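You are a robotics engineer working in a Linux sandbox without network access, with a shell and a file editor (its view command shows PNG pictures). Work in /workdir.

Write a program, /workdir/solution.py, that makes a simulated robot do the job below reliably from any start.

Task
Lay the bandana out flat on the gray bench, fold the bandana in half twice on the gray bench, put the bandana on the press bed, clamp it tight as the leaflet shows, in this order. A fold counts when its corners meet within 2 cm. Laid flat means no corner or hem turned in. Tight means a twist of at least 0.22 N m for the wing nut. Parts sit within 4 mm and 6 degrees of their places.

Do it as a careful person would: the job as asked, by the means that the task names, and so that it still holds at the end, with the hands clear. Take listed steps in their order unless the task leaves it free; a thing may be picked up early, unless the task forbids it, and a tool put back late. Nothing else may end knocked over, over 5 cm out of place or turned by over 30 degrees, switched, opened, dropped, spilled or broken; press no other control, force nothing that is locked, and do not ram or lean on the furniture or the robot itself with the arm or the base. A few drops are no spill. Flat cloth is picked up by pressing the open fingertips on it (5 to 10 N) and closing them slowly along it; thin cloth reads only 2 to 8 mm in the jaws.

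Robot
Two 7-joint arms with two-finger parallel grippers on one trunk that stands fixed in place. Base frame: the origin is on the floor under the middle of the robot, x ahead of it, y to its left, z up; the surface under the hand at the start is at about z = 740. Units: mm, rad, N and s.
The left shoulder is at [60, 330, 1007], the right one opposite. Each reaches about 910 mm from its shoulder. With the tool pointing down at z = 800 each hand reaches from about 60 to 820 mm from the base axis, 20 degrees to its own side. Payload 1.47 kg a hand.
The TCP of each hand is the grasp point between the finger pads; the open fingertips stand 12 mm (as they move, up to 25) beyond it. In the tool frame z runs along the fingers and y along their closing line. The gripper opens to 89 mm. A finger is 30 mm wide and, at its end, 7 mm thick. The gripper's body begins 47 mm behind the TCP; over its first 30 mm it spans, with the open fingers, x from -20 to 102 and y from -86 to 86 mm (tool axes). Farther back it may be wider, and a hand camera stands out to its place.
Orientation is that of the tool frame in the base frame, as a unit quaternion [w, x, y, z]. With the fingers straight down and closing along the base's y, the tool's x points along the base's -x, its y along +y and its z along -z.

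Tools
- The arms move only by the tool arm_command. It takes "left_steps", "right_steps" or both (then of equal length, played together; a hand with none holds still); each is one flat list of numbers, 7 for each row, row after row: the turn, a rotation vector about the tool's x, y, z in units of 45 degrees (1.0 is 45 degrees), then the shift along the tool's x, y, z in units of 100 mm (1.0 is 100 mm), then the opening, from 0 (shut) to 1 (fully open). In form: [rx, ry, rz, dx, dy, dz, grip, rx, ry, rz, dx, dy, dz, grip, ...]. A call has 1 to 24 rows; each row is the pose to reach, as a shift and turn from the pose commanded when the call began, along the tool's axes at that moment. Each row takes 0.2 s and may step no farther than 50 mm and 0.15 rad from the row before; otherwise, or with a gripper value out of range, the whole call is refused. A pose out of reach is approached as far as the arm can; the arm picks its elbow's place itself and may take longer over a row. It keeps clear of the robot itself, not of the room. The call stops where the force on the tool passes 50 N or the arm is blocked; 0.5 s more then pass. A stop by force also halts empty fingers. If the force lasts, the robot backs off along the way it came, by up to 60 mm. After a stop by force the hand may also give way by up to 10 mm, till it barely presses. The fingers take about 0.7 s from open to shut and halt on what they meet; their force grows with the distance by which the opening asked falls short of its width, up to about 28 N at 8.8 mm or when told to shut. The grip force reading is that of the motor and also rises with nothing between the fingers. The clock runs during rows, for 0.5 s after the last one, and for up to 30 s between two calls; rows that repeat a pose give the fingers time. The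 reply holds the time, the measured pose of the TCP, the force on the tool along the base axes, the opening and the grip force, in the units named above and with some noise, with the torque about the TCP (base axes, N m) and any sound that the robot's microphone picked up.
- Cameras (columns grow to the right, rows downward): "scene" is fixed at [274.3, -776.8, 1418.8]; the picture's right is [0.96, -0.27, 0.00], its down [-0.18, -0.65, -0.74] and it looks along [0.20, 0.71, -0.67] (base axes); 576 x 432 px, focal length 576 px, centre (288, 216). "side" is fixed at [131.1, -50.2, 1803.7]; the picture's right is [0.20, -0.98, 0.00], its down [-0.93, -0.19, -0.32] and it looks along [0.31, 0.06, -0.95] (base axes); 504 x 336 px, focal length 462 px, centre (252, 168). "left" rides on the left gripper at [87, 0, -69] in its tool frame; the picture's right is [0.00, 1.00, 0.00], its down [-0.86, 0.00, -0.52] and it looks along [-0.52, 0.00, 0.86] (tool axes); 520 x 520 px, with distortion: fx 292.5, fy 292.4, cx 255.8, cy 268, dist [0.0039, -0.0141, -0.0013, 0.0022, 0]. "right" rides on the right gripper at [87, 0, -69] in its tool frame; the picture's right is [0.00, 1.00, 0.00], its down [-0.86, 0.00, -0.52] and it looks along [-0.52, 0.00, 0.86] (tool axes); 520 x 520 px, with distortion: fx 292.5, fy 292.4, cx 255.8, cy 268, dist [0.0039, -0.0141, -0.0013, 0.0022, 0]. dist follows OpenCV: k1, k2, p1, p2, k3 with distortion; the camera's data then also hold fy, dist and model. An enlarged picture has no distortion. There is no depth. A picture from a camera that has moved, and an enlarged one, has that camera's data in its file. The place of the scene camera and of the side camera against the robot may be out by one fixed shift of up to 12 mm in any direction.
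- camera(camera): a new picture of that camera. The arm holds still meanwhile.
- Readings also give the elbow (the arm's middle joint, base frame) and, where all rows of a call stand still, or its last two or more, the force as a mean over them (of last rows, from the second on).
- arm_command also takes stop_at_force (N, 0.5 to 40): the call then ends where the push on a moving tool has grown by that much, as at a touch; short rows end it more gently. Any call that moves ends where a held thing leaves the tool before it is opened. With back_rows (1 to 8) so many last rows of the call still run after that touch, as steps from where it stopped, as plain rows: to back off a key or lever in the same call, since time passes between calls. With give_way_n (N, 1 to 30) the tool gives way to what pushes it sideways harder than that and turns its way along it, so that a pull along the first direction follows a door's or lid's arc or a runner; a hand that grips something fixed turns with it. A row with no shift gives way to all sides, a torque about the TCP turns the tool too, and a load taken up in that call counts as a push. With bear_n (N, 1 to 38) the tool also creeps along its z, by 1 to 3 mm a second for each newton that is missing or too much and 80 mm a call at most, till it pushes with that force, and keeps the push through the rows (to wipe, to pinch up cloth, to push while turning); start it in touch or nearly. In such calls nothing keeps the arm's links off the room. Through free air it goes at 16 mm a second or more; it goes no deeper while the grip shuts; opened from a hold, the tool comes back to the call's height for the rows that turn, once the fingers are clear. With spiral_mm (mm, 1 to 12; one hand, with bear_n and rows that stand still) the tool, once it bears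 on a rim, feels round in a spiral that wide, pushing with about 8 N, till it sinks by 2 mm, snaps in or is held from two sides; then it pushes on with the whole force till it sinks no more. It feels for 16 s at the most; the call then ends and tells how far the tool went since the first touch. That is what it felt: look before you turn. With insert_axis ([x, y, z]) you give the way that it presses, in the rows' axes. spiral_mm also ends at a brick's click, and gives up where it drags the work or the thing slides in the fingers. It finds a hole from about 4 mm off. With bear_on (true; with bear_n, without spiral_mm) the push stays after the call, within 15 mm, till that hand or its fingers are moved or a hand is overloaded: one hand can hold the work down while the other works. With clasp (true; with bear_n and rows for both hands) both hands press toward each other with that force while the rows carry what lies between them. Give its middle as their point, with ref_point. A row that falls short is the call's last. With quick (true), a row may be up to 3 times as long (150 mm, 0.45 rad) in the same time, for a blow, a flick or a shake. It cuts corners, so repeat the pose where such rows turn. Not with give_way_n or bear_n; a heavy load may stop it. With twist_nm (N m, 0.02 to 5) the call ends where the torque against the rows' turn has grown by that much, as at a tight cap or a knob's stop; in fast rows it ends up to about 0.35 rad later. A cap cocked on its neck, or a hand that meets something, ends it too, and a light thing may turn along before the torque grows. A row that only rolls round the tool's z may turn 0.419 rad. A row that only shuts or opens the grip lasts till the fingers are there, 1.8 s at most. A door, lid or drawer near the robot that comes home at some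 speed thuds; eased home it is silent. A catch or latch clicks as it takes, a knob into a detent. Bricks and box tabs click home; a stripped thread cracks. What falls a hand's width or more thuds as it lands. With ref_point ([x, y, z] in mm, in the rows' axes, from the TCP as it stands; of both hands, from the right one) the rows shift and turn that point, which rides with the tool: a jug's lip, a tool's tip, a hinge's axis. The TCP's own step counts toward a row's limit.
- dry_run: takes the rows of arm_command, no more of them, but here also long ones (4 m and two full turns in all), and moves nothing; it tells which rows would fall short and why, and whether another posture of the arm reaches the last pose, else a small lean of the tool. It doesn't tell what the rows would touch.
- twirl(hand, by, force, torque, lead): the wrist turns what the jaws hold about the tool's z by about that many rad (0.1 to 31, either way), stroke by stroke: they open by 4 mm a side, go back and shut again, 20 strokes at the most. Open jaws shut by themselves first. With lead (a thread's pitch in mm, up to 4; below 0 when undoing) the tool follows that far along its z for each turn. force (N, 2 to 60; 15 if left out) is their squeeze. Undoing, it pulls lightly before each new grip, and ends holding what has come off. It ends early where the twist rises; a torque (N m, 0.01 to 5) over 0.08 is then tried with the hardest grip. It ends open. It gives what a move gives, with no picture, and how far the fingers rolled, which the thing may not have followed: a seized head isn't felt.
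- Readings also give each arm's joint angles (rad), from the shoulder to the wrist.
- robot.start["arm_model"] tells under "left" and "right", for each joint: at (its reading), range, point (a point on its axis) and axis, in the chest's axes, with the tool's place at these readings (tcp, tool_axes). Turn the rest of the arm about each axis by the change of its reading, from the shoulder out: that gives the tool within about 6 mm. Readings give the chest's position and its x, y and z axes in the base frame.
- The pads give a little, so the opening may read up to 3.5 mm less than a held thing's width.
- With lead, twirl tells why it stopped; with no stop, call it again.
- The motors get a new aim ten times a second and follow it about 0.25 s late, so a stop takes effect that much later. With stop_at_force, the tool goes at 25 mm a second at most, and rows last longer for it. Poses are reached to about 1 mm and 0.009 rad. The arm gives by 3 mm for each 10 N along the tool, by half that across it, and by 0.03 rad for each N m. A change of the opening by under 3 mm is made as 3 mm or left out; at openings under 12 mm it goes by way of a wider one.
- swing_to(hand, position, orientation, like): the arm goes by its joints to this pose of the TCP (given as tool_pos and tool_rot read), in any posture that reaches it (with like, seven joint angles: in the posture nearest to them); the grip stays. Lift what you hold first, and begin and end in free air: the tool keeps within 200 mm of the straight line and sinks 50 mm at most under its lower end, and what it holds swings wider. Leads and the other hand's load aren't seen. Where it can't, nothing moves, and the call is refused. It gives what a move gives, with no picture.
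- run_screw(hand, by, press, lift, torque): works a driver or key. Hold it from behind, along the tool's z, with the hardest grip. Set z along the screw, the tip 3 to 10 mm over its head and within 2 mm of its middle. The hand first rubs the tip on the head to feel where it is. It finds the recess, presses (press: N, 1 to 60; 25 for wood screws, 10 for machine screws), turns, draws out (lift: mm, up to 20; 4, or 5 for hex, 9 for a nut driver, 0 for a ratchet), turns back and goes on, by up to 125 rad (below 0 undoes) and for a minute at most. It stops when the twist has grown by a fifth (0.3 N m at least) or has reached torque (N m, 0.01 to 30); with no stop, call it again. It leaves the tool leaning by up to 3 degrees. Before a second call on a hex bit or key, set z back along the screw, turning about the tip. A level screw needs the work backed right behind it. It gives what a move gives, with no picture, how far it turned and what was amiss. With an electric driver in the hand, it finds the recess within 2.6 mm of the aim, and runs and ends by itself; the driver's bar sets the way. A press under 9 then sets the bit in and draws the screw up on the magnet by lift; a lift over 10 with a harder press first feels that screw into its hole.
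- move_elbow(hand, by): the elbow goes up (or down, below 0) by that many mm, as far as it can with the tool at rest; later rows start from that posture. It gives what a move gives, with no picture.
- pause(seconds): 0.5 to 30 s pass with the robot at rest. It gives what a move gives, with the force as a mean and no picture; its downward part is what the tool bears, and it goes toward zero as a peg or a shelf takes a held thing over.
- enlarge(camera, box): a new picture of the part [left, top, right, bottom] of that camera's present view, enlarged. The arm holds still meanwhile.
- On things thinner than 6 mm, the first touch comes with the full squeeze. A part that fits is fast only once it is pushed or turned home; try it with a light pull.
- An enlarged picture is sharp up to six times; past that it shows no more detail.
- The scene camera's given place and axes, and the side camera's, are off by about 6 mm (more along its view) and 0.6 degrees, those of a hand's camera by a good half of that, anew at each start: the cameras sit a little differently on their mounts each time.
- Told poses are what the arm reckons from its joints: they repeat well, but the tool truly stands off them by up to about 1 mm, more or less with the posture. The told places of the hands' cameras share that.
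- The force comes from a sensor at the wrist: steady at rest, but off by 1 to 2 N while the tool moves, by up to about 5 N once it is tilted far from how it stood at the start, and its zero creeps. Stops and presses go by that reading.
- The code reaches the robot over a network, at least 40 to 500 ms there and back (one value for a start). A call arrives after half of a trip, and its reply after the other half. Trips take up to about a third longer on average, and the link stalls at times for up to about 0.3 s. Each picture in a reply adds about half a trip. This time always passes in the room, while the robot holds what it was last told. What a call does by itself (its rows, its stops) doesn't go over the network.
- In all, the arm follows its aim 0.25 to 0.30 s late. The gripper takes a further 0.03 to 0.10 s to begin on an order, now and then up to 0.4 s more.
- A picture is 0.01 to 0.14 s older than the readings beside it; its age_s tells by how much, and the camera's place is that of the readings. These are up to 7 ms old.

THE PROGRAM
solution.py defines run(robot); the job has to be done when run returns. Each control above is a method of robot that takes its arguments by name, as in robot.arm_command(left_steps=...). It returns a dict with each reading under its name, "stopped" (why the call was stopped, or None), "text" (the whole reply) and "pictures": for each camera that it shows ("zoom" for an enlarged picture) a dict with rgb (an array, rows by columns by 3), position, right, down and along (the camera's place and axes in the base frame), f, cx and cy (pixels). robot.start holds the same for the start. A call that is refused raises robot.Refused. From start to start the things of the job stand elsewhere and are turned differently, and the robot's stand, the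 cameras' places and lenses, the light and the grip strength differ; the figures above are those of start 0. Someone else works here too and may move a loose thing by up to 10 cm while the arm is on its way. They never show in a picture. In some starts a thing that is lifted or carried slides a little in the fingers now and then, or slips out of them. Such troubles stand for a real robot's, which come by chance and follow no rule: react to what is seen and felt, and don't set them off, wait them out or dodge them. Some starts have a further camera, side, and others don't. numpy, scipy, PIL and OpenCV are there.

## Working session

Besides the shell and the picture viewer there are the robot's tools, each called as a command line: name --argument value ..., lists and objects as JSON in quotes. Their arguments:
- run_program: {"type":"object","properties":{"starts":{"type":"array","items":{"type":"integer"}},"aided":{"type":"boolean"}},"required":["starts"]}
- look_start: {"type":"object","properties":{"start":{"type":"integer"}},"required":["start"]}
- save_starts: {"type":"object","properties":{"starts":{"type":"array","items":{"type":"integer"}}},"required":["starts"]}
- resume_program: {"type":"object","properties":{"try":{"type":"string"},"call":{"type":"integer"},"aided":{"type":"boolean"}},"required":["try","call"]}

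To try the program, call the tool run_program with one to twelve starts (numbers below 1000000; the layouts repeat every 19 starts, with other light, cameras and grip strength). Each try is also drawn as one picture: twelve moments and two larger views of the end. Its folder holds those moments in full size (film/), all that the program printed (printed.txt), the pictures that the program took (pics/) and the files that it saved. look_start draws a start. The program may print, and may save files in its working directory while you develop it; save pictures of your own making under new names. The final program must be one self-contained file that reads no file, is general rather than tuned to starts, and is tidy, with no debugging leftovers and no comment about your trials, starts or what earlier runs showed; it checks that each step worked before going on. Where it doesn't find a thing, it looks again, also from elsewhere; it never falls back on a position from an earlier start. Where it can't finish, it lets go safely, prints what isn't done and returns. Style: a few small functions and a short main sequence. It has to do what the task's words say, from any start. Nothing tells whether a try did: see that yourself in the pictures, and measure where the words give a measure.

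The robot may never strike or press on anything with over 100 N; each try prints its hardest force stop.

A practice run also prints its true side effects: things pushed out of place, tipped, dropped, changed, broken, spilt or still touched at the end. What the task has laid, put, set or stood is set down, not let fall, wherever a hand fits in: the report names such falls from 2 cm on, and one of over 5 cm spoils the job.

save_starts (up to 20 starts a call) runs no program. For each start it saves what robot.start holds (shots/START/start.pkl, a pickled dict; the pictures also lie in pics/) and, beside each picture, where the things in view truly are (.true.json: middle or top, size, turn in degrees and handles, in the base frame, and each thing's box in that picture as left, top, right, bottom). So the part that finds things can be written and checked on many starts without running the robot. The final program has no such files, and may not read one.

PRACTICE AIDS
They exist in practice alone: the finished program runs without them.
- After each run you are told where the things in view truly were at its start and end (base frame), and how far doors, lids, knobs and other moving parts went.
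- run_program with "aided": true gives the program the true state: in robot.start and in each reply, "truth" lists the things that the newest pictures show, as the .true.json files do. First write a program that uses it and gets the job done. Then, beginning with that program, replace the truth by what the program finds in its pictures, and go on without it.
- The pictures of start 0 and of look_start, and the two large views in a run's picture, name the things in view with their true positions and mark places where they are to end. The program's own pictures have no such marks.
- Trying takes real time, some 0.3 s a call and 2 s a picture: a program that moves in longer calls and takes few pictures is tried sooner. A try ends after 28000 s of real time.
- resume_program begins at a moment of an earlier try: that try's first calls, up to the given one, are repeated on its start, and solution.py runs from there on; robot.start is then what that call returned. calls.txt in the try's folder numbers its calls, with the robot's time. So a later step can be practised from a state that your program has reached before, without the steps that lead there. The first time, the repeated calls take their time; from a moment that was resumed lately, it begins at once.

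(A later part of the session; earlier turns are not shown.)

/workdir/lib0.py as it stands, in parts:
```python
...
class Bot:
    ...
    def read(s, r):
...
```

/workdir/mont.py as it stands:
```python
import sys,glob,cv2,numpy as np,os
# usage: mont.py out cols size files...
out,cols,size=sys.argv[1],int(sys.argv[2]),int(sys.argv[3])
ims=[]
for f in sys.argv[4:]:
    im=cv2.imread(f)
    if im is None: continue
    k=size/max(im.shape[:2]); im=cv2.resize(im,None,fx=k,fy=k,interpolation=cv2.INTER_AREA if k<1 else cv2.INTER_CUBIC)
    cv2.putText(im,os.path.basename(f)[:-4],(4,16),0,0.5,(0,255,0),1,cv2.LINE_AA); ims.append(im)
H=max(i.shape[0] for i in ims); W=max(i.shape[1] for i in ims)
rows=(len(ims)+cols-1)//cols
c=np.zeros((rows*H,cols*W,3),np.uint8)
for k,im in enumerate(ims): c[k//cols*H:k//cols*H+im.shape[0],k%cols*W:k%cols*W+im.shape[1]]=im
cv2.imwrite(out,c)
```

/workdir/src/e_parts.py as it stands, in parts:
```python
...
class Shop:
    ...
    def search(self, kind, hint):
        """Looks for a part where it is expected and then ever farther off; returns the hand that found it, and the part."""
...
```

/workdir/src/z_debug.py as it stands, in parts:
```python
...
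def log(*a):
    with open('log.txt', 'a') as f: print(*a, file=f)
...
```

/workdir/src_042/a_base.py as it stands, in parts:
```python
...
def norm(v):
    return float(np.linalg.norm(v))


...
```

```bash
cd /workdir && grep -h "^gaps" runs/043_start113/log.txt | tail -1; grep -h "^gaps" runs/04[023]_*/log.txt | python3 -c "
import sys,re
g=sorted((min(map(int,re.search(r'\[(.*?)\]',l)[1].split(','))),l.strip()) for l in sys.stdin)
print(len(g)); [print(l) for _,l in g[:14]]"; grep -l "on the other arm" runs/0[34]*/log.txt; grep -h "on the other arm" runs/04*/log.txt | cut -c1-60; echo; grep -h "out of reach" runs/04[023]*/log.txt | sed 's/.*\(left\|right\) hand out/\1 out/' | cut -c1-170 | sed 's/[0-9.]\+/N/g' | sort | uniq -c | sort -rn | head; echo; grep -h "passed its limit" runs/04[023]*/log.txt | cut -c1-100; python3 - <<'E'
import glob,re,numpy as np
rows=[]
for d in sorted(glob.glob('/workdir/runs/03[7-9]_*')+glob.glob('/workdir/runs/04[023]_*')):
    try: L=open(d+'/log.txt').read().split('\n')
    except: continue
    flat=None; last=None; mx='?'
    for i,l in enumerate(L):
        m=re.match(r'SHEET box (\d+) (\d+) area ([\d.]+) short \[(.*?)\] sides \[(.*?)\]',l)
        if m: last=(int(m[1]),int(m[2]),float(m[3]),max(map(float,m[4].split())),np.mean(list(map(float,m[5].split())))); mx='?'
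        if l.startswith('FLAT True'): flat=last
        if l.startswith('CORNERS bed'): mx=re.search(r'max (\d+)',l)[1]
        if l.startswith('OFFSET') and flat: rows.append((round(last[0]-flat[4]/2),'wid %+.0f short %.0f'%(last[1]-flat[4]/2,last[3]),'true',mx,d[14:17],d[23:],l[7:22]))
for r in sorted(rows): print(*r)
E
```

```text
gaps [50, 32, 6, -58] {'left': 90, 'right': -90} [1 0]
233
gaps [50, 32, 6, -58] {'left': 90, 'right': -90} [1 0]
gaps [-9, -9, -9, -9] {'left': 270, 'right': -90} [1 0]
gaps [57, 30, 7, -3] {'left': 90, 'right': -90} [-1  0]
gaps [38, 19, 4, -2] {'left': 270, 'right': -90} [-1  0]
gaps [2, 2, 2, 2] {'left': 270, 'right': -90} [1 0]
gaps [14, 14, 14, 14] {'left': 90, 'right': -270} [-1  0]
gaps [14, 14, 14, 14] {'left': 90, 'right': -270} [1 0]
gaps [14, 43, 43, 43] {'left': 90, 'right': -270} [-1  0]
gaps [17, 17, 17, 17] {'left': 90, 'right': -270} [-1  0]
gaps [21, 21, 21, 21] {'left': 90, 'right': -270} [1 0]
gaps [23, 23, 23, 23] {'left': 270, 'right': -90} [-1  0]
gaps [24, 24, 24, 24] {'left': 90, 'right': -270} [1 0]
gaps [43, 34, 28, 26] {'left': 270, 'right': -90} [1 0]
gaps [99, 80, 43, 28] {'left': 90, 'right': -270} [-1  0]
runs/043_start113/log.txt
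177 arm_c 525.8 2104s {'stop_at_force': 1.5} l[364.4, 117.0,
182 arm_c 540.4 2205s  l[588.5, 114.7, 883.0] F[-1.3, 0.4, 0

      1 right out of reach, approached as far as the arm can: row N (row N: the arm would meet the robot's body; short by N mm and N rad)

323 arm_c 851.6 3001s  l[354.6, 388.4, 777.9] F[-1.5, -1.3, 5.3] T0.04 w37.0 q[-0.1  0.  -0.7] e1303
182 arm_c 540.4 2205s  l[588.5, 114.7, 883.0] F[-1.3, 0.4, 0.5] T0.02 w49.5 q[ 0.4 -0.1 -1.3] e1257 
-2 wid -7 short 20 true 7 040 65 [13.9  2.4] 153
0 wid -3 short 16 true ? 042 105 [-7.2  1.8] 62.
0 wid -3 short 7 true 8 040 62 [-94.  257.3] 1
1 wid -2 short 12 true 85 040 75 [ 69.  -14.2] 1
3 wid +3 short 9 true 20 040 62 [16.2  3.6] 158
3 wid -1 short 13 true ? 042 110 [-10.7 -11.9] 6
4 wid +2 short 7 true 6 040 64 [  4.5 -13.8] 8
4 wid +4 short 14 true ? 042 107 [-18.6 -10.4] 6
4 wid +4 short 7 true ? 042 109 [28.4  9.8] 134
4 wid -1 short 18 true 9 040 59 [13.8  3.3] 156
5 wid +1 short 11 true 12 040 75 [39.4 -8.1] 51.
5 wid +2 short 10 true ? 042 108 [-1.4  5.6] 57.
5 wid +4 short 6 true ? 042 104 [12.2  1.6] 140
6 wid +2 short 4 true ? 042 103 [12.1  5.7] 140
6 wid +6 short 6 true 10 040 71 [ 18.7 -11.2] 1
7 wid +2 short 8 true 12 040 73 [8.1 2.4] 157.3
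7 wid +3 short 9 true 13 040 75 [31.5  4.9] 53.
8 wid +4 short 10 true 12 040 75 [ 63.7 -22.8] 2
9 wid +7 short 6 true ? 042 111 [8.2 4.2] 49.18
10 wid +5 short 10 true ? 042 102 [7.7 8.4] 143.5
10 wid +5 short 15 true 19 040 60 [17.9  2. ] 61.
11 wid +7 short 12 true ? 042 106 [ -1.1 -26.3] 6
11 wid -1 short 11 true 12 040 75 [42.8 -8.6] 53.
12 wid +2 short 8 true ? 042 100 [-20.5  -3.9] 6
13 wid +5 short 8 true 17 040 68 [-7.6  2.5] 74.
15 wid +4 short 16 true 16 043 115 [-16.1  -7.6] 6
17 wid +6 short 10 true 22 040 69 [4.7 4.4] 67.31
18 wid +4 short 11 true 21 040 67 [ 2.6 -3.8] 73.
```

```bash
cd /workdir && for s in 112 114 118 101 109 106 103 116; do echo "== $s: $(grep -h '^[0-9]* arm_c' runs/043_start$s/log.txt | tail -1 | cut -d' ' -f1,4) $(grep -h ^HEIGHT runs/043_start$s/log.txt) $(tail -1 runs/043_start$s/log.txt | cut -c1-30)"; grep -h "^RECOVER\|^TROUBLE\|^NOT SIT\|^REFUSED\|^NUT touch False\|^REMATCH\|^PECK.*True\|^SOFT" runs/043_start$s/log.txt | cut -c1-130; grep -h "^STOPPED" runs/043_start$s/log.txt | sed 's/.*\] \(\[.*\]\) \([0-9.]*\) .*/\1/' | tr '\n' ' '; echo; done
```

```text
== 112: 406 2167s HEIGHT 1.04 [ 1.   2.8 -3.5] ENDED
[0.02, 0.08, -0.01] [0.1, 0.03, -0.02] [0.09, 0.0, -0.04] [0.04, -0.02, -0.06] 
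== 114: 533 2834s HEIGHT 1.09 [-3.1  1.6  2.2] ENDED
PECK collar 0 True [ 0.1 -0.2] -2.3 [-1.  -0.2  0. ] [0.03, -0.13, -0.01] 22.0
PECK collar 1 True [0.3 0.1] -2.1 [-0.2 -0.3  0.5] [0.05, 0.02, 0.0] 22.0
PECK collar 2 True [0.2 0.4] -1.7 [0.  0.  0.6] [-0.05, 0.08, 0.0] 22.0
RECOVER a hand was stopped on its way right [ 436.7 -335.2  832.1  -89.7   -0.    -0.2    0. ] 0.0
PECK plate 0 True [ 1.5 -0.4] -2.2 [-0.2 -0.1  0.6] [0.01, -0.15, 0.0] 14.0
RECOVER the nut is not in the hand left [246.4 288.  754.4 164.8   9.6   0.4   0. ] 0.0
RECOVER the nut is not in the hand left [244.2 286.2 754.6 165.   10.1   0.4   0. ] 0.0
RECOVER the nut is not in the hand left [241.5 278.2 755.5 165.    9.7   0.1   0. ] 0.0
RECOVER the nut is not in the hand left [236.4 276.7 755.5 210.1   6.9  -7.3   0. ] 0.0
RECOVER the nut is not in the hand left [234.1 279.4 754.7 165.   11.8  -0.4   0. ] 0.0
RECOVER the nut is not in the hand left [232.1 277.8 756.5 210.    8.2  -8.8   0. ] 0.0
RECOVER the nut is not in the hand left [233.7 277.2 754.5 165.   12.2  -0.5   0. ] 0.0
RECOVER the nut is not in the hand left [231.3 277.5 755.7 210.    8.1  -8.8   0. ] 0.0
RECOVER a hand was stopped on its way left [399.5 -73.3 757.8 280.2   0.    0.2   0. ] 3.2
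[0.19, -0.04, -0.08] [0.1, -0.06, -0.04] [0.08, -0.03, 0.02] [0.28, -0.21, -0.02] 
== 118: 437 2244s HEIGHT 1.1 [-0.8 -0.8  3.3] ENDED
PECK collar 0 True [0.4 0.1] -2.0 [-0.4 -0.8  0.3] [0.03, 0.0, 0.0] 22.0
PECK plate 0 True [-0.3 -0.3] -5.8 [ 1.8 -1.   0.8] [-0.01, 0.0, 0.09] 14.1
REMATCH True 0.65
REMATCH True 0.62
[-0.04, 0.01, -0.08] [0.05, -0.09, -0.04] [-0.03, 0.02, -0.04] [-0.13, 0.01, 0.0] [-0.03, -0.04, -0.06] 
== 101: 451 2484s HEIGHT 1.04 [ 7.2 -0.8 -3.5] ENDED
PECK collar 0 True [ 0.6 -0.4] -1.9 [-0.6  0.4 -0.2] [-0.02, -0.01, 0.0] 22.1
PECK collar 0 True [ 0.2 -0.4] -1.4 [-0.3 -0.1  0.2] [0.0, 0.0, 0.0] 22.1
PECK collar 1 True [0.1 0.3] -1.1 [-0.7 -0.5  0.2] [0.04, -0.04, 0.0] 22.1
PECK collar 2 True [0.6 0.6] -0.7 [-0.9 -0.1  0. ] [-0.04, -0.05, 0.0] 22.1
RECOVER the bar is not in the hand right [ 400.    25.8  742.3 -179.9    0.     0.     0. ] 0.0
PECK bar 0 True [ 0.1 -0. ] -6.9 [-1.   0.1  0.3] [-0.02, -0.14, 0.0] 27.9
[-0.04, 0.13, -0.05] [-0.02, 0.05, -0.06] [0.08, -0.03, 0.0] [-0.02, 0.05, -0.05] 
== 109: 488 2877s HEIGHT 1.12 [-5.1 -1.3  5.4] ENDED
[-0.04, 0.11, -0.05] [0.03, 0.07, -0.07] [0.03, 0.07, -0.1] [0.03, 0.06, -0.07] 
== 106: 440 2128s HEIGHT 1.06 [ 0.8  1.7 -1.1] ENDED
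RECOVER a hand was stopped on its way right [ 670.6 -284.6  832.9  -90.2    0.2   -0.1    0. ] 0.0
RECOVER the bar is not in the hand right [ 467.2  -25.9  742.  -179.8    0.1    0.     0. ] 0.0
[0.06, 0.03, -0.08] [0.09, 0.06, -0.07] [0.07, 0.04, -0.07] [0.04, 0.0, -0.06] [0.1, 0.04, -0.09] 
== 103: 383 1965s HEIGHT 1.06 [-1.7 -0.3 -1.1] ENDED
RECOVER the puck is not in the hand left [354.1 389.5 749.1 150.   -0.   -0.1   0. ] 0.0
REMATCH True 0.59
[-0.19, -0.15, -0.06] [-0.24, -0.06, -0.04] [-0.25, -0.17, -0.01] [-0.23, -0.11, -0.04] 
== 116: 483 2508s HEIGHT 1.1 [-2.7 -4.2  3.3] ENDED
PECK collar 0 True [ 0.5 -0.7] -1.6 [-0.2 -0.1  0.1] [0.04, -0.01, 0.02] 22.0
PECK collar 1 True [0.  0.3] -2.1 [-0.4  0.1  0.3] [-0.03, 0.01, 0.0] 22.0
PECK collar 2 True [0.5 1. ] -1.6 [-0.3  0.   0.2] [-0.01, 0.0, 0.0] 22.0
PECK collar 3 True [-0.2 -0.6] -2.6 [-0.1  0.   0.4] [0.03, 0.0, -0.01] 22.0
PECK plate 0 True [-0.1 -0.3] -4.2 [-0.5 -0.1  0.2] [0.01, -0.01, -0.02] 14.0
[0.0, 0.02, -0.02] [-0.03, 0.04, -0.06] [-0.07, 0.0, -0.07] [-0.05, -0.03, -0.04] [-0.06, -0.03, 0.02] 
```

```bash
cd /workdir && for s in 112 114 118 101 109 106 103 116; do echo "== $s: flips $(grep -c FLIPPED runs/043_start$s/log.txt) $(grep -h '^NUT' runs/043_start$s/log.txt | sed 's/\[ */[/' | awk '{if($2=="touch") printf "touch %s %s ", $3,$6; else printf "-> %s; ", $5}')"; done; grep -h -B3 "^RECOVER a hand was stopped" runs/043_start{114,106}/log.txt | cut -c1-330; awk '/^FELT bar/{c++} c>=2' runs/043_start114/log.txt | grep -v "arm_c\|TILE\|CHECK\|swing" | awk '/ pic /{n=$1; next} {print n, $0}' | cut -c1-150 | head -64
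```

```text
== 112: flips 2 touch True 826. -> 819.3; touch True 824.7 -> 818.2; 
== 114: flips 10 touch True 825.8 -> 818.9; touch True 825.1 -> 818.5; 
== 118: flips 2 touch True 824.7 -> 818.5; touch True 819.2 -> 818.; 
== 101: flips 2 touch True 819.2 -> 818.3; touch True 825.4 -> 818.5; 
== 109: flips 2 touch True 818.8 -> 818.2; touch True 825.3 -> 819.1; 
== 106: flips 2 touch True 818.7 -> 817.8; touch True 823.4 -> 817.4; 
== 103: flips 3 touch True 824.3 -> 818.4; touch True 824.8 -> 818.3; 
== 116: flips 2 touch True 823.8 -> 817.8; touch True 824. -> 810.5; 
PICK right collar floor 740.1 [ 297.8 -152.6  740.2  -89.9    0.     0.     0. ] 22.0 [-0.1 -0.1  0.2]
118 arm_c 266.5 552s  r[296.9, -152.6, 801.4] F[-0.2, 0.0, -0.2] T0.0 w22.0 q[-0.3  0.4 -1.1] e1302 
119 arm_c 269.0 557s  r[436.8, -335.2, 857.1] F[-0.2, 0.2, 0.0] T0.0 w0.0 q[-0.1 -0.  -1.6] e1303 stopped in row 9 (right hand): the held thing left the tool; the commanded pose is now the measured one
RECOVER a hand was stopped on its way right [ 436.7 -335.2  832.1  -89.7   -0.    -0.2    0. ] 0.0
--
404 arm_c 968.6 1770s  l[400.6, -65.3, 782.1] F[0.1, 0.7, 0.3] T0.02 w38.5 q[ 0.4  0.1 -0.1] e1248 
405 arm_c 974.1 1777s  l[399.5, -72.0, 781.9] F[0.0, 0.4, 0.6] T0.02 w37.2 q[ 0.5 -0.4  2.4] e1242 
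406 arm_c 975.1 1779s  l[399.4, -73.3, 782.8] F[0.0, 0.4, 1.1] T0.03 w3.2 q[ 0.5 -0.4  2.4] e1242 stopped in row 1 (left hand): the held thing left the tool; the commanded pose is now the measured one
RECOVER a hand was stopped on its way left [399.5 -73.3 757.8 280.2   0.    0.2   0. ] 3.2
--
PICK right collar floor 739.8 [ 400.3 -106.5  740.   -90.    -0.     0.1    0. ] 22.0 [ 0.1 -0.4  0.6]
108 arm_c 229.7 493s  r[400.0, -106.7, 800.6] F[0.0, -0.1, -0.1] T-0.01 w22.0 q[ 0.2  1.  -0.8] e1290 
109 arm_c 232.7 499s  r[670.6, -284.5, 857.9] F[0.4, -0.3, -0.3] T-0.01 w0.0 q[ 0.7  0.6 -1.2] e1207 stopped in row 13 (right hand): the held thing left the tool; the commanded pose is now the measured one
RECOVER a hand was stopped on its way right [ 670.6 -284.6  832.9  -90.2    0.2   -0.1    0. ] 0.0
 FELT bar 808.3001000298088 808.2001000298089
299 CLOSER left nut 0.64 [244.5 288.5] off 0.3 270 0 0.955
299 FLIPPED
299 TRUTH wing nut [([244.0, 289.0, 748.0], 0.0, 90), ([663.0, 260.0, 748.0], 60.0, 90)]
299 PICK left nut floor 748.6 [246.4 288.  754.4 164.8   9.6   0.4   0. ] 0.0 [ 1.2 -0.2  6.7]
299 RECOVER the nut is not in the hand left [246.4 288.  754.4 164.8   9.6   0.4   0. ] 0.0
308 CLOSER left nut 0.58 [242.9 286.2] off 0.5 288 0 0.955
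308 FLIPPED
308 TRUTH wing nut [([243.0, 287.0, 748.0], 20.0, 90), ([663.0, 260.0, 748.0], 60.0, 90)]
308 PICK left nut floor 748.3 [244.2 286.2 754.6 165.   10.1   0.4   0. ] 0.0 [0.7 0.3 1.8]
308 RECOVER the nut is not in the hand left [244.2 286.2 754.6 165.   10.1   0.4   0. ] 0.0
317 CLOSER left nut 0.56 [238.2 281.2] off 0.9 288 0 0.955
317 FLIPPED
317 TRUTH wing nut [([238.0, 282.0, 748.0], 19.0, 90), ([663.0, 260.0, 748.0], 60.0, 90)]
317 PICK left nut floor 748.1 [241.5 278.2 755.5 165.    9.7   0.1   0. ] 0.0 [-0.1 -0.1  1. ]
317 RECOVER the nut is not in the hand left [241.5 278.2 755.5 165.    9.7   0.1   0. ] 0.0
326 CLOSER left nut 0.55 [236.3 276.7] off 0.7 288 0 0.955
326 FLIPPED
326 TRUTH wing nut [([236.0, 278.0, 748.0], 19.0, 90), ([663.0, 260.0, 748.0], 60.0, 90)]
326 PICK left nut floor 752.7 [236.4 276.7 755.5 210.1   6.9  -7.3   0. ] 0.0 [0.2 1.  2.2]
326 RECOVER the nut is not in the hand left [236.4 276.7 755.5 210.1   6.9  -7.3   0. ] 0.0
335 CLOSER left nut 0.56 [232.6 279.3] off 0.7 306 0 0.955
335 FLIPPED
335 TRUTH wing nut [([233.0, 280.0, 748.0], 39.0, 90), ([663.0, 260.0, 748.0], 60.0, 90)]
335 PICK left nut floor 747.8 [234.1 279.4 754.7 165.   11.8  -0.4   0. ] 0.0 [1.3 1.4 6.9]
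335 RECOVER the nut is not in the hand left [234.1 279.4 754.7 165.   11.8  -0.4   0. ] 0.0
344 CLOSER left nut 0.55 [231.9 277.7] off 1.5 288 0 0.955
344 FLIPPED
344 TRUTH wing nut [([232.0, 278.0, 748.0], 19.0, 90), ([663.0, 260.0, 748.0], 60.0, 90)]
344 PICK left nut floor 753.2 [232.1 277.8 756.5 210.    8.2  -8.8   0. ] 0.0 [0.3 0.7 0. ]
344 RECOVER the nut is not in the hand left [232.1 277.8 756.5 210.    8.2  -8.8   0. ] 0.0
353 CLOSER left nut 0.55 [232.2 277.6] off 1.4 288 0 0.955
353 FLIPPED
353 TRUTH wing nut [([232.0, 278.0, 748.0], 19.0, 90), ([663.0, 260.0, 748.0], 60.0, 90)]
353 PICK left nut floor 748.1 [233.7 277.2 754.5 165.   12.2  -0.5   0. ] 0.0 [0.7 0.1 6.3]
353 RECOVER the nut is not in the hand left [233.7 277.2 754.5 165.   12.2  -0.5   0. ] 0.0
362 CLOSER left nut 0.55 [231.3 277.3] off 0.7 288 0 0.955
362 FLIPPED
362 TRUTH wing nut [([231.0, 278.0, 748.0], 18.0, 90), ([663.0, 260.0, 748.0], 60.0, 90)]
362 PICK left nut floor 753.3 [231.3 277.5 755.7 210.    8.1  -8.8   0. ] 0.0 [0.6 0.1 0. ]
362 RECOVER the nut is not in the hand left [231.3 277.5 755.7 210.    8.1  -8.8   0. ] 0.0
371 CLOSER left nut 0.54 [231.3 277.4] off 0.9 288 0 0.955
371 FLIPPED
371 TRUTH wing nut [([231.0, 278.0, 748.0], 18.0, 90), ([663.0, 260.0, 748.0], 60.0, 90)]
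371 PICK left nut floor 747.8 [231.4 277.6 752.6 165.   12.1  -0.4   0. ] 11.2 [-0.2  0.8  3.6]
382 CLOSER left nut 0.62 [400.8 -66.8] off 5.8 78 0 1.005
382 FLIPPED
382 TRUTH wing nut [([401.0, -67.0, 748.0], 170.0, 90), ([663.0, 260.0, 748.0], 60.0, 90)]
382 PICK left nut floor 740.1 [399.  -77.7 749.2  77.8  -0.3   0.2   0. ] 18.8 [-3.3  2.2 14.4]
393 CLOSER right nut 0.48 [401.5 -66.2] off 6.6 126 3 0.955
393 TRUTH wing nut [([401.0, -66.0, 747.0], -143.0, 122), ([663.0, 260.0, 748.0], 60.0, 90)]
400 CLOSER left nut 0.57 [400.7 -65.9] off 1.0 126 3 0.955
400 TRUTH wing nut [([401.0, -66.0, 747.0], -143.0, 122), ([663.0, 260.0, 748.0], 60.0, 90)]
400 PICK left nut floor 740.1 [400.7 -65.6 740.5 120.    0.    0.    0. ] 38.5 [0.3 0.5 0.5]
400 RECOVER a hand was stopped on its way left [399.5 -73.3 757.8 280.2   0.    0.2   0. ] 3.2
412 CLOSER right nut 0.72 [396.2 -57.8] off 15.0 12 1 0.955
414 CLOSER right nut 0.71 [395.8 -57.2] off 0.7 12 1 0.955
414 TRUTH wing nut [([395.0, -57.0, 750.0], 103.0, 0), ([663.0, 260.0, 748.0], 60.0, 90)]
414 PICK right nut floor 739.9 [395.7 -57.2 740.8 -78.    0.    0.    0. ] 16.0 [-0.5 -0.1  0.5]
414 NUT touch True [ 295.4 -335.1  825.8  -40.1   -0.2   -0.2    0. ] 0.9499999999999318 [-0.2 -0.3  0.7]
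414 NUT first [ 292.8 -335.2  818.9 -290.4    0.2    0.5    0. ] [-8.4  1.4  5.5] [0.1 0.1 0. ] None
438 CLOSER left nut 0.61 [663.2 260.7] off 0.9 330 0 1.005
438 TRUTH wing nut [([293.0, -335.0, 822.0], -85.0, 0), ([663.0, 260.0, 748.0], 60.0, 90)]
438 PICK left nut floor 740.3 [663.3 260.7 741.2 270.1  -0.    0.1   0. ] 20.0 [0.2 0.  0.2]
```

```bash
cd /workdir && awk '/^FELT bar/{c++} c>=2' runs/043_start116/log.txt | grep -v "arm_c\|TILE\|CHECK\|swing" | awk '/ pic /{n=$1; next} {print n, $0}' | cut -c1-170 | tail -22; grep -h -A12 "^NUT touch" runs/043_start116/log.txt | tail -13 | cut -c1-200; python3 mont.py v/a.png 4 400 runs/043_start114/p{297,299,344,371}.png; ls runs/043_start116/film | tail -4
```

```text
405 CLOSER left nut 0.56 [678.4 574.9] off 1.5 294 0 0.955
405 TRUTH wing nut [([343.0, -185.0, 821.0], -82.0, 0), ([678.0, 574.0, 748.0], 21.0, 90)]
405 PICK left nut floor 748.3 [678.3 574.9 750.5 270.   -0.    0.    0. ] 15.2 [-1.3 -0.3  3.4]
415 CLOSER left nut 0.50 [459.3  86.4] off 5.1 324 0 0.955
415 TRUTH wing nut [([343.0, -185.0, 821.0], -82.0, 0), ([460.0, 86.0, 748.0], 57.0, 90)]
415 PICK left nut floor 740.5 [471.1  81.1 748.3 144.   -0.6  -0.9   0. ] 18.0 [ 1.7  3.  10.8]
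427 CLOSER right nut 0.67 [460.3 102. ] off 18.6 6 1 0.955
429 CLOSER right nut 0.73 [460.3 102. ] off 0.0 6 1 0.955
429 TRUTH wing nut [([343.0, -185.0, 821.0], -82.0, 0), ([460.0, 102.0, 750.0], -85.0, 0)]
429 PICK right nut floor 739.6 [460.4 102.1 740.8 -84.    0.    0.    0. ] 16.0 [0.2 0.3 0.3]
429 NUT touch True [ 624.  -184.2  824.   -40.2    0.1    0.     0. ] 1.2299000950096115 [0.1 0.1 0.5]
429 NUT first [ 625.1 -178.   810.5 -289.9    0.3   -0.2    0. ] [-0.8  5.4  3.1] [-0.1  0.   0. ] None
429 STOPPED 1 [ 623.1 -180.6  809.1 -221.9    0.1    0.1   48. ] [0.  0.6 1.7] [0.0, 0.02, -0.02] 15.6 stopped in row 9 (right hand): the torque grew by the amount asked;
442 CLOSER right wings 0.69 [ 625.4 -181.1] off 4.0 68 0 1.005
442 STOPPED 11 [ 624.5 -183.   811.8 -131.1    0.     0.1    0. ] [0.2 0.4 0.4] [-0.03, 0.04, -0.06] 16.0 stopped in row 15 (right hand): the torque grew by the amount as
469 CLOSER right wings 0.65 [ 345.5 -187.3] off 3.1 56 0 0.955
469 STOPPED 0 [ 344.7 -187.3  811.9 -155.8    0.1   -0.1    0. ] [-0.3  0.8  0.5] [-0.07, 0.0, -0.07] 15.6 stopped in row 17 (right hand): the torque grew by the amount a
474 CLOSER right wings 0.62 [ 625.4 -182.4] off 2.9 144 0 1.005
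474 STOPPED 0 [ 624.5 -182.8  812.7 -151.    -0.1    0.     0. ] [-0.2  0.3  0.2] [-0.05, -0.03, -0.04] 16.0 stopped in row 6 (right hand): the torque grew by the amount 
479 CLOSER right wings 0.69 [ 345.5 -186.3] off 2.4 136 0 0.955
479 STOPPED 0 [ 345.5 -186.5  813.  -158.2   -0.2    0.4    0. ] [1.  1.  0.3] [-0.06, -0.03, 0.02] 15.6 stopped in row 6 (right hand): the torque grew by the amount aske
479 ENDED
NUT touch True [ 624.  -184.2  824.   -40.2    0.1    0.     0. ] 1.2299000950096115 [0.1 0.1 0.5]
436 arm_c 1064.4 1985s {'bear_n': 4, 'twist_nm': 0.15} r[625.0, -178.1, 835.5] F[-0.8, 5.4, 3.1] T0.02 w15.2 q[ 0.6 -0.4  2. ] e1228 
NUT first [ 625.1 -178.   810.5 -289.9    0.3   -0.2    0. ] [-0.8  5.4  3.1] [-0.1  0.   0. ] None
437 arm_c 1067.3 1992s  r[623.8, -184.1, 831.7] F[0.0, 0.2, 0.1] T0.01 w48.0 q[ 0.5  0.1 -0.9] e1234 
438 arm_c 1073.3 2014s {'twist_nm': 0.12} r[623.7, -184.0, 832.1] F[-0.1, -0.1, 0.1] T-0.01 w48.4 q[ 0.5  0.1 -0.9] e1235 
439 arm_c 1077.6 2032s {'twist_nm': 0.12} r[623.2, -180.6, 834.1] F[0.0, 0.6, 1.7] T-0.02 w15.6 q[ 0.5 -0.2  0.9] e1233 stopped in row 9 (right hand): the torque grew by the amount asked; the commande
STOPPED 1 [ 623.1 -180.6  809.1 -221.9    0.1    0.1   48. ] [0.  0.6 1.7] [0.0, 0.02, -0.02] 15.6 stopped in row 9 (right hand): the torque grew by the amount asked; the commanded pose is now the mea
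440 arm_c 1079.5 2040s  r[622.5, -181.1, 869.0] F[-0.6, 0.0, -0.2] T0.01 w47.6 q[ 0.5 -0.2  0.9] e1242 
441 arm_c 1084.5 2046s  r[623.8, -272.3, 913.4] F[-0.1, 0.6, 0.2] T0.01 w39.6 q[ 0.4  0.1 -1.4] e1262 
442 pic r
CLOSER right wings 0.69 [ 625.4 -181.1] off 4.0 68 0 1.005
443 arm_c 1088.8 2052s  r[624.3, -182.8, 836.7] F[-0.1, 0.3, 0.4] T-0.01 w47.6 q[ 0.5  0.3 -2.4] e1233 
444 arm_c 1097.1 2081s {'twist_nm': 0.1} r[624.2, -182.0, 836.5] F[-0.5, 3.1, 0.0] T0.04 w16.0 q[ 0.5 -0.3  0.5] e1231 
08_790s.png
09_930s.png
10_1097s.png
11_1248s.png
```

View /workdir/v/a.png

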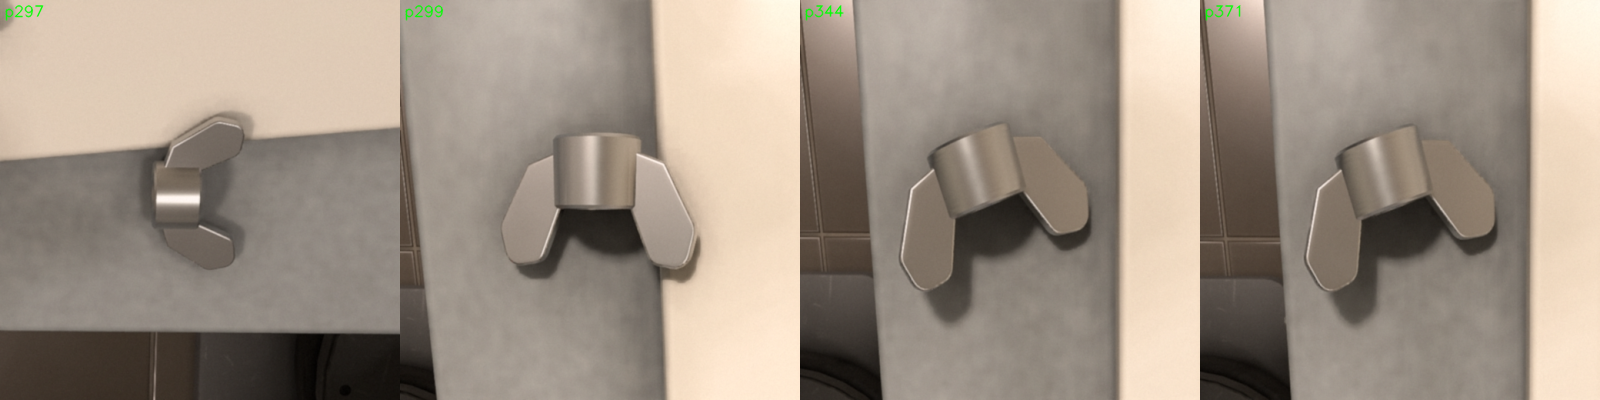

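```bash
cd /workdir && python3 - <<'E'
import glob,re,numpy as np,collections
R=[]
for d in sorted(glob.glob('runs/03[7-9]_*')+glob.glob('runs/04[023]_*')):
    try: L=open(d+'/log.txt').read().split('\n')
    except: continue
    held=None; cur=None; seq=[]; pos=None; share=None
    for i,l in enumerate(L):
        m=re.match(r'SHEET box (\d+) (\d+) area ([\d.]+)',l)
        if m: share=float(m[3]); box=int(m[1])
        p=re.findall(r'[lr]\[([-\d.]+), ([-\d.]+), [-\d.]+\] F',l)
        if p: pos=np.array(p,float)
        if l.startswith('FLAT'): cur={'share':share,'box':box,'act':'flat' if 'True' in l else None}; seq.append(cur)
        if l.startswith('PINCH 0') and cur and not cur['act']:
            cur['act']='drag' if len(pos)==1 else 'rep' if held is not None and all(np.linalg.norm(held-q,axis=1).min()<70 for q in pos) else 'new'
        if l.startswith('LAID'): held=pos
    for k,c in enumerate(seq):
        if c['act'] in ('drag','rep','new') and c['share']<0.65:
            n=next((j for j in range(1,len(seq)-k) if seq[k+j]['share']>0.8),None)
            prev=seq[k-1]['act'] if k else 'start'
            R.append((c['act']+('2' if c['act']==prev=='rep' else '')+('0' if prev=='start' else '')+('<.42' if c['share']<0.42 else '>.42'),n,len(seq)-k))
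for a in sorted({r[0] for r in R}):
    v=[r[1] for r in R if r[0]==a]; ok=[x for x in v if x]
    print(a,len(v),'next ok %.2f'%np.mean([x==1 for x in v]),'<=2 %.2f'%np.mean([x is not None and x<=2 for x in v]),'<=3 %.2f'%np.mean([x is not None and x<=3 for x in v]),'mean %.1f'%np.mean(ok or [0]),'unfinished',len(v)-len(ok))
E
```

```text
drag0<.42 40 next ok 0.00 <=2 0.07 <=3 0.57 mean 3.9 unfinished 0
drag<.42 14 next ok 0.00 <=2 0.00 <=3 0.29 mean 5.2 unfinished 3
drag>.42 4 next ok 0.00 <=2 0.00 <=3 0.00 mean 6.0 unfinished 0
new<.42 85 next ok 0.11 <=2 0.47 <=3 0.66 mean 3.3 unfinished 6
new>.42 58 next ok 0.52 <=2 0.76 <=3 0.84 mean 2.1 unfinished 1
rep2<.42 3 next ok 0.00 <=2 0.33 <=3 0.67 mean 3.0 unfinished 0
rep2>.42 5 next ok 0.00 <=2 0.40 <=3 0.40 mean 4.8 unfinished 1
rep<.42 6 next ok 0.00 <=2 0.00 <=3 0.33 mean 5.6 unfinished 1
rep>.42 5 next ok 0.00 <=2 0.40 <=3 0.60 mean 2.8 unfinished 1
```

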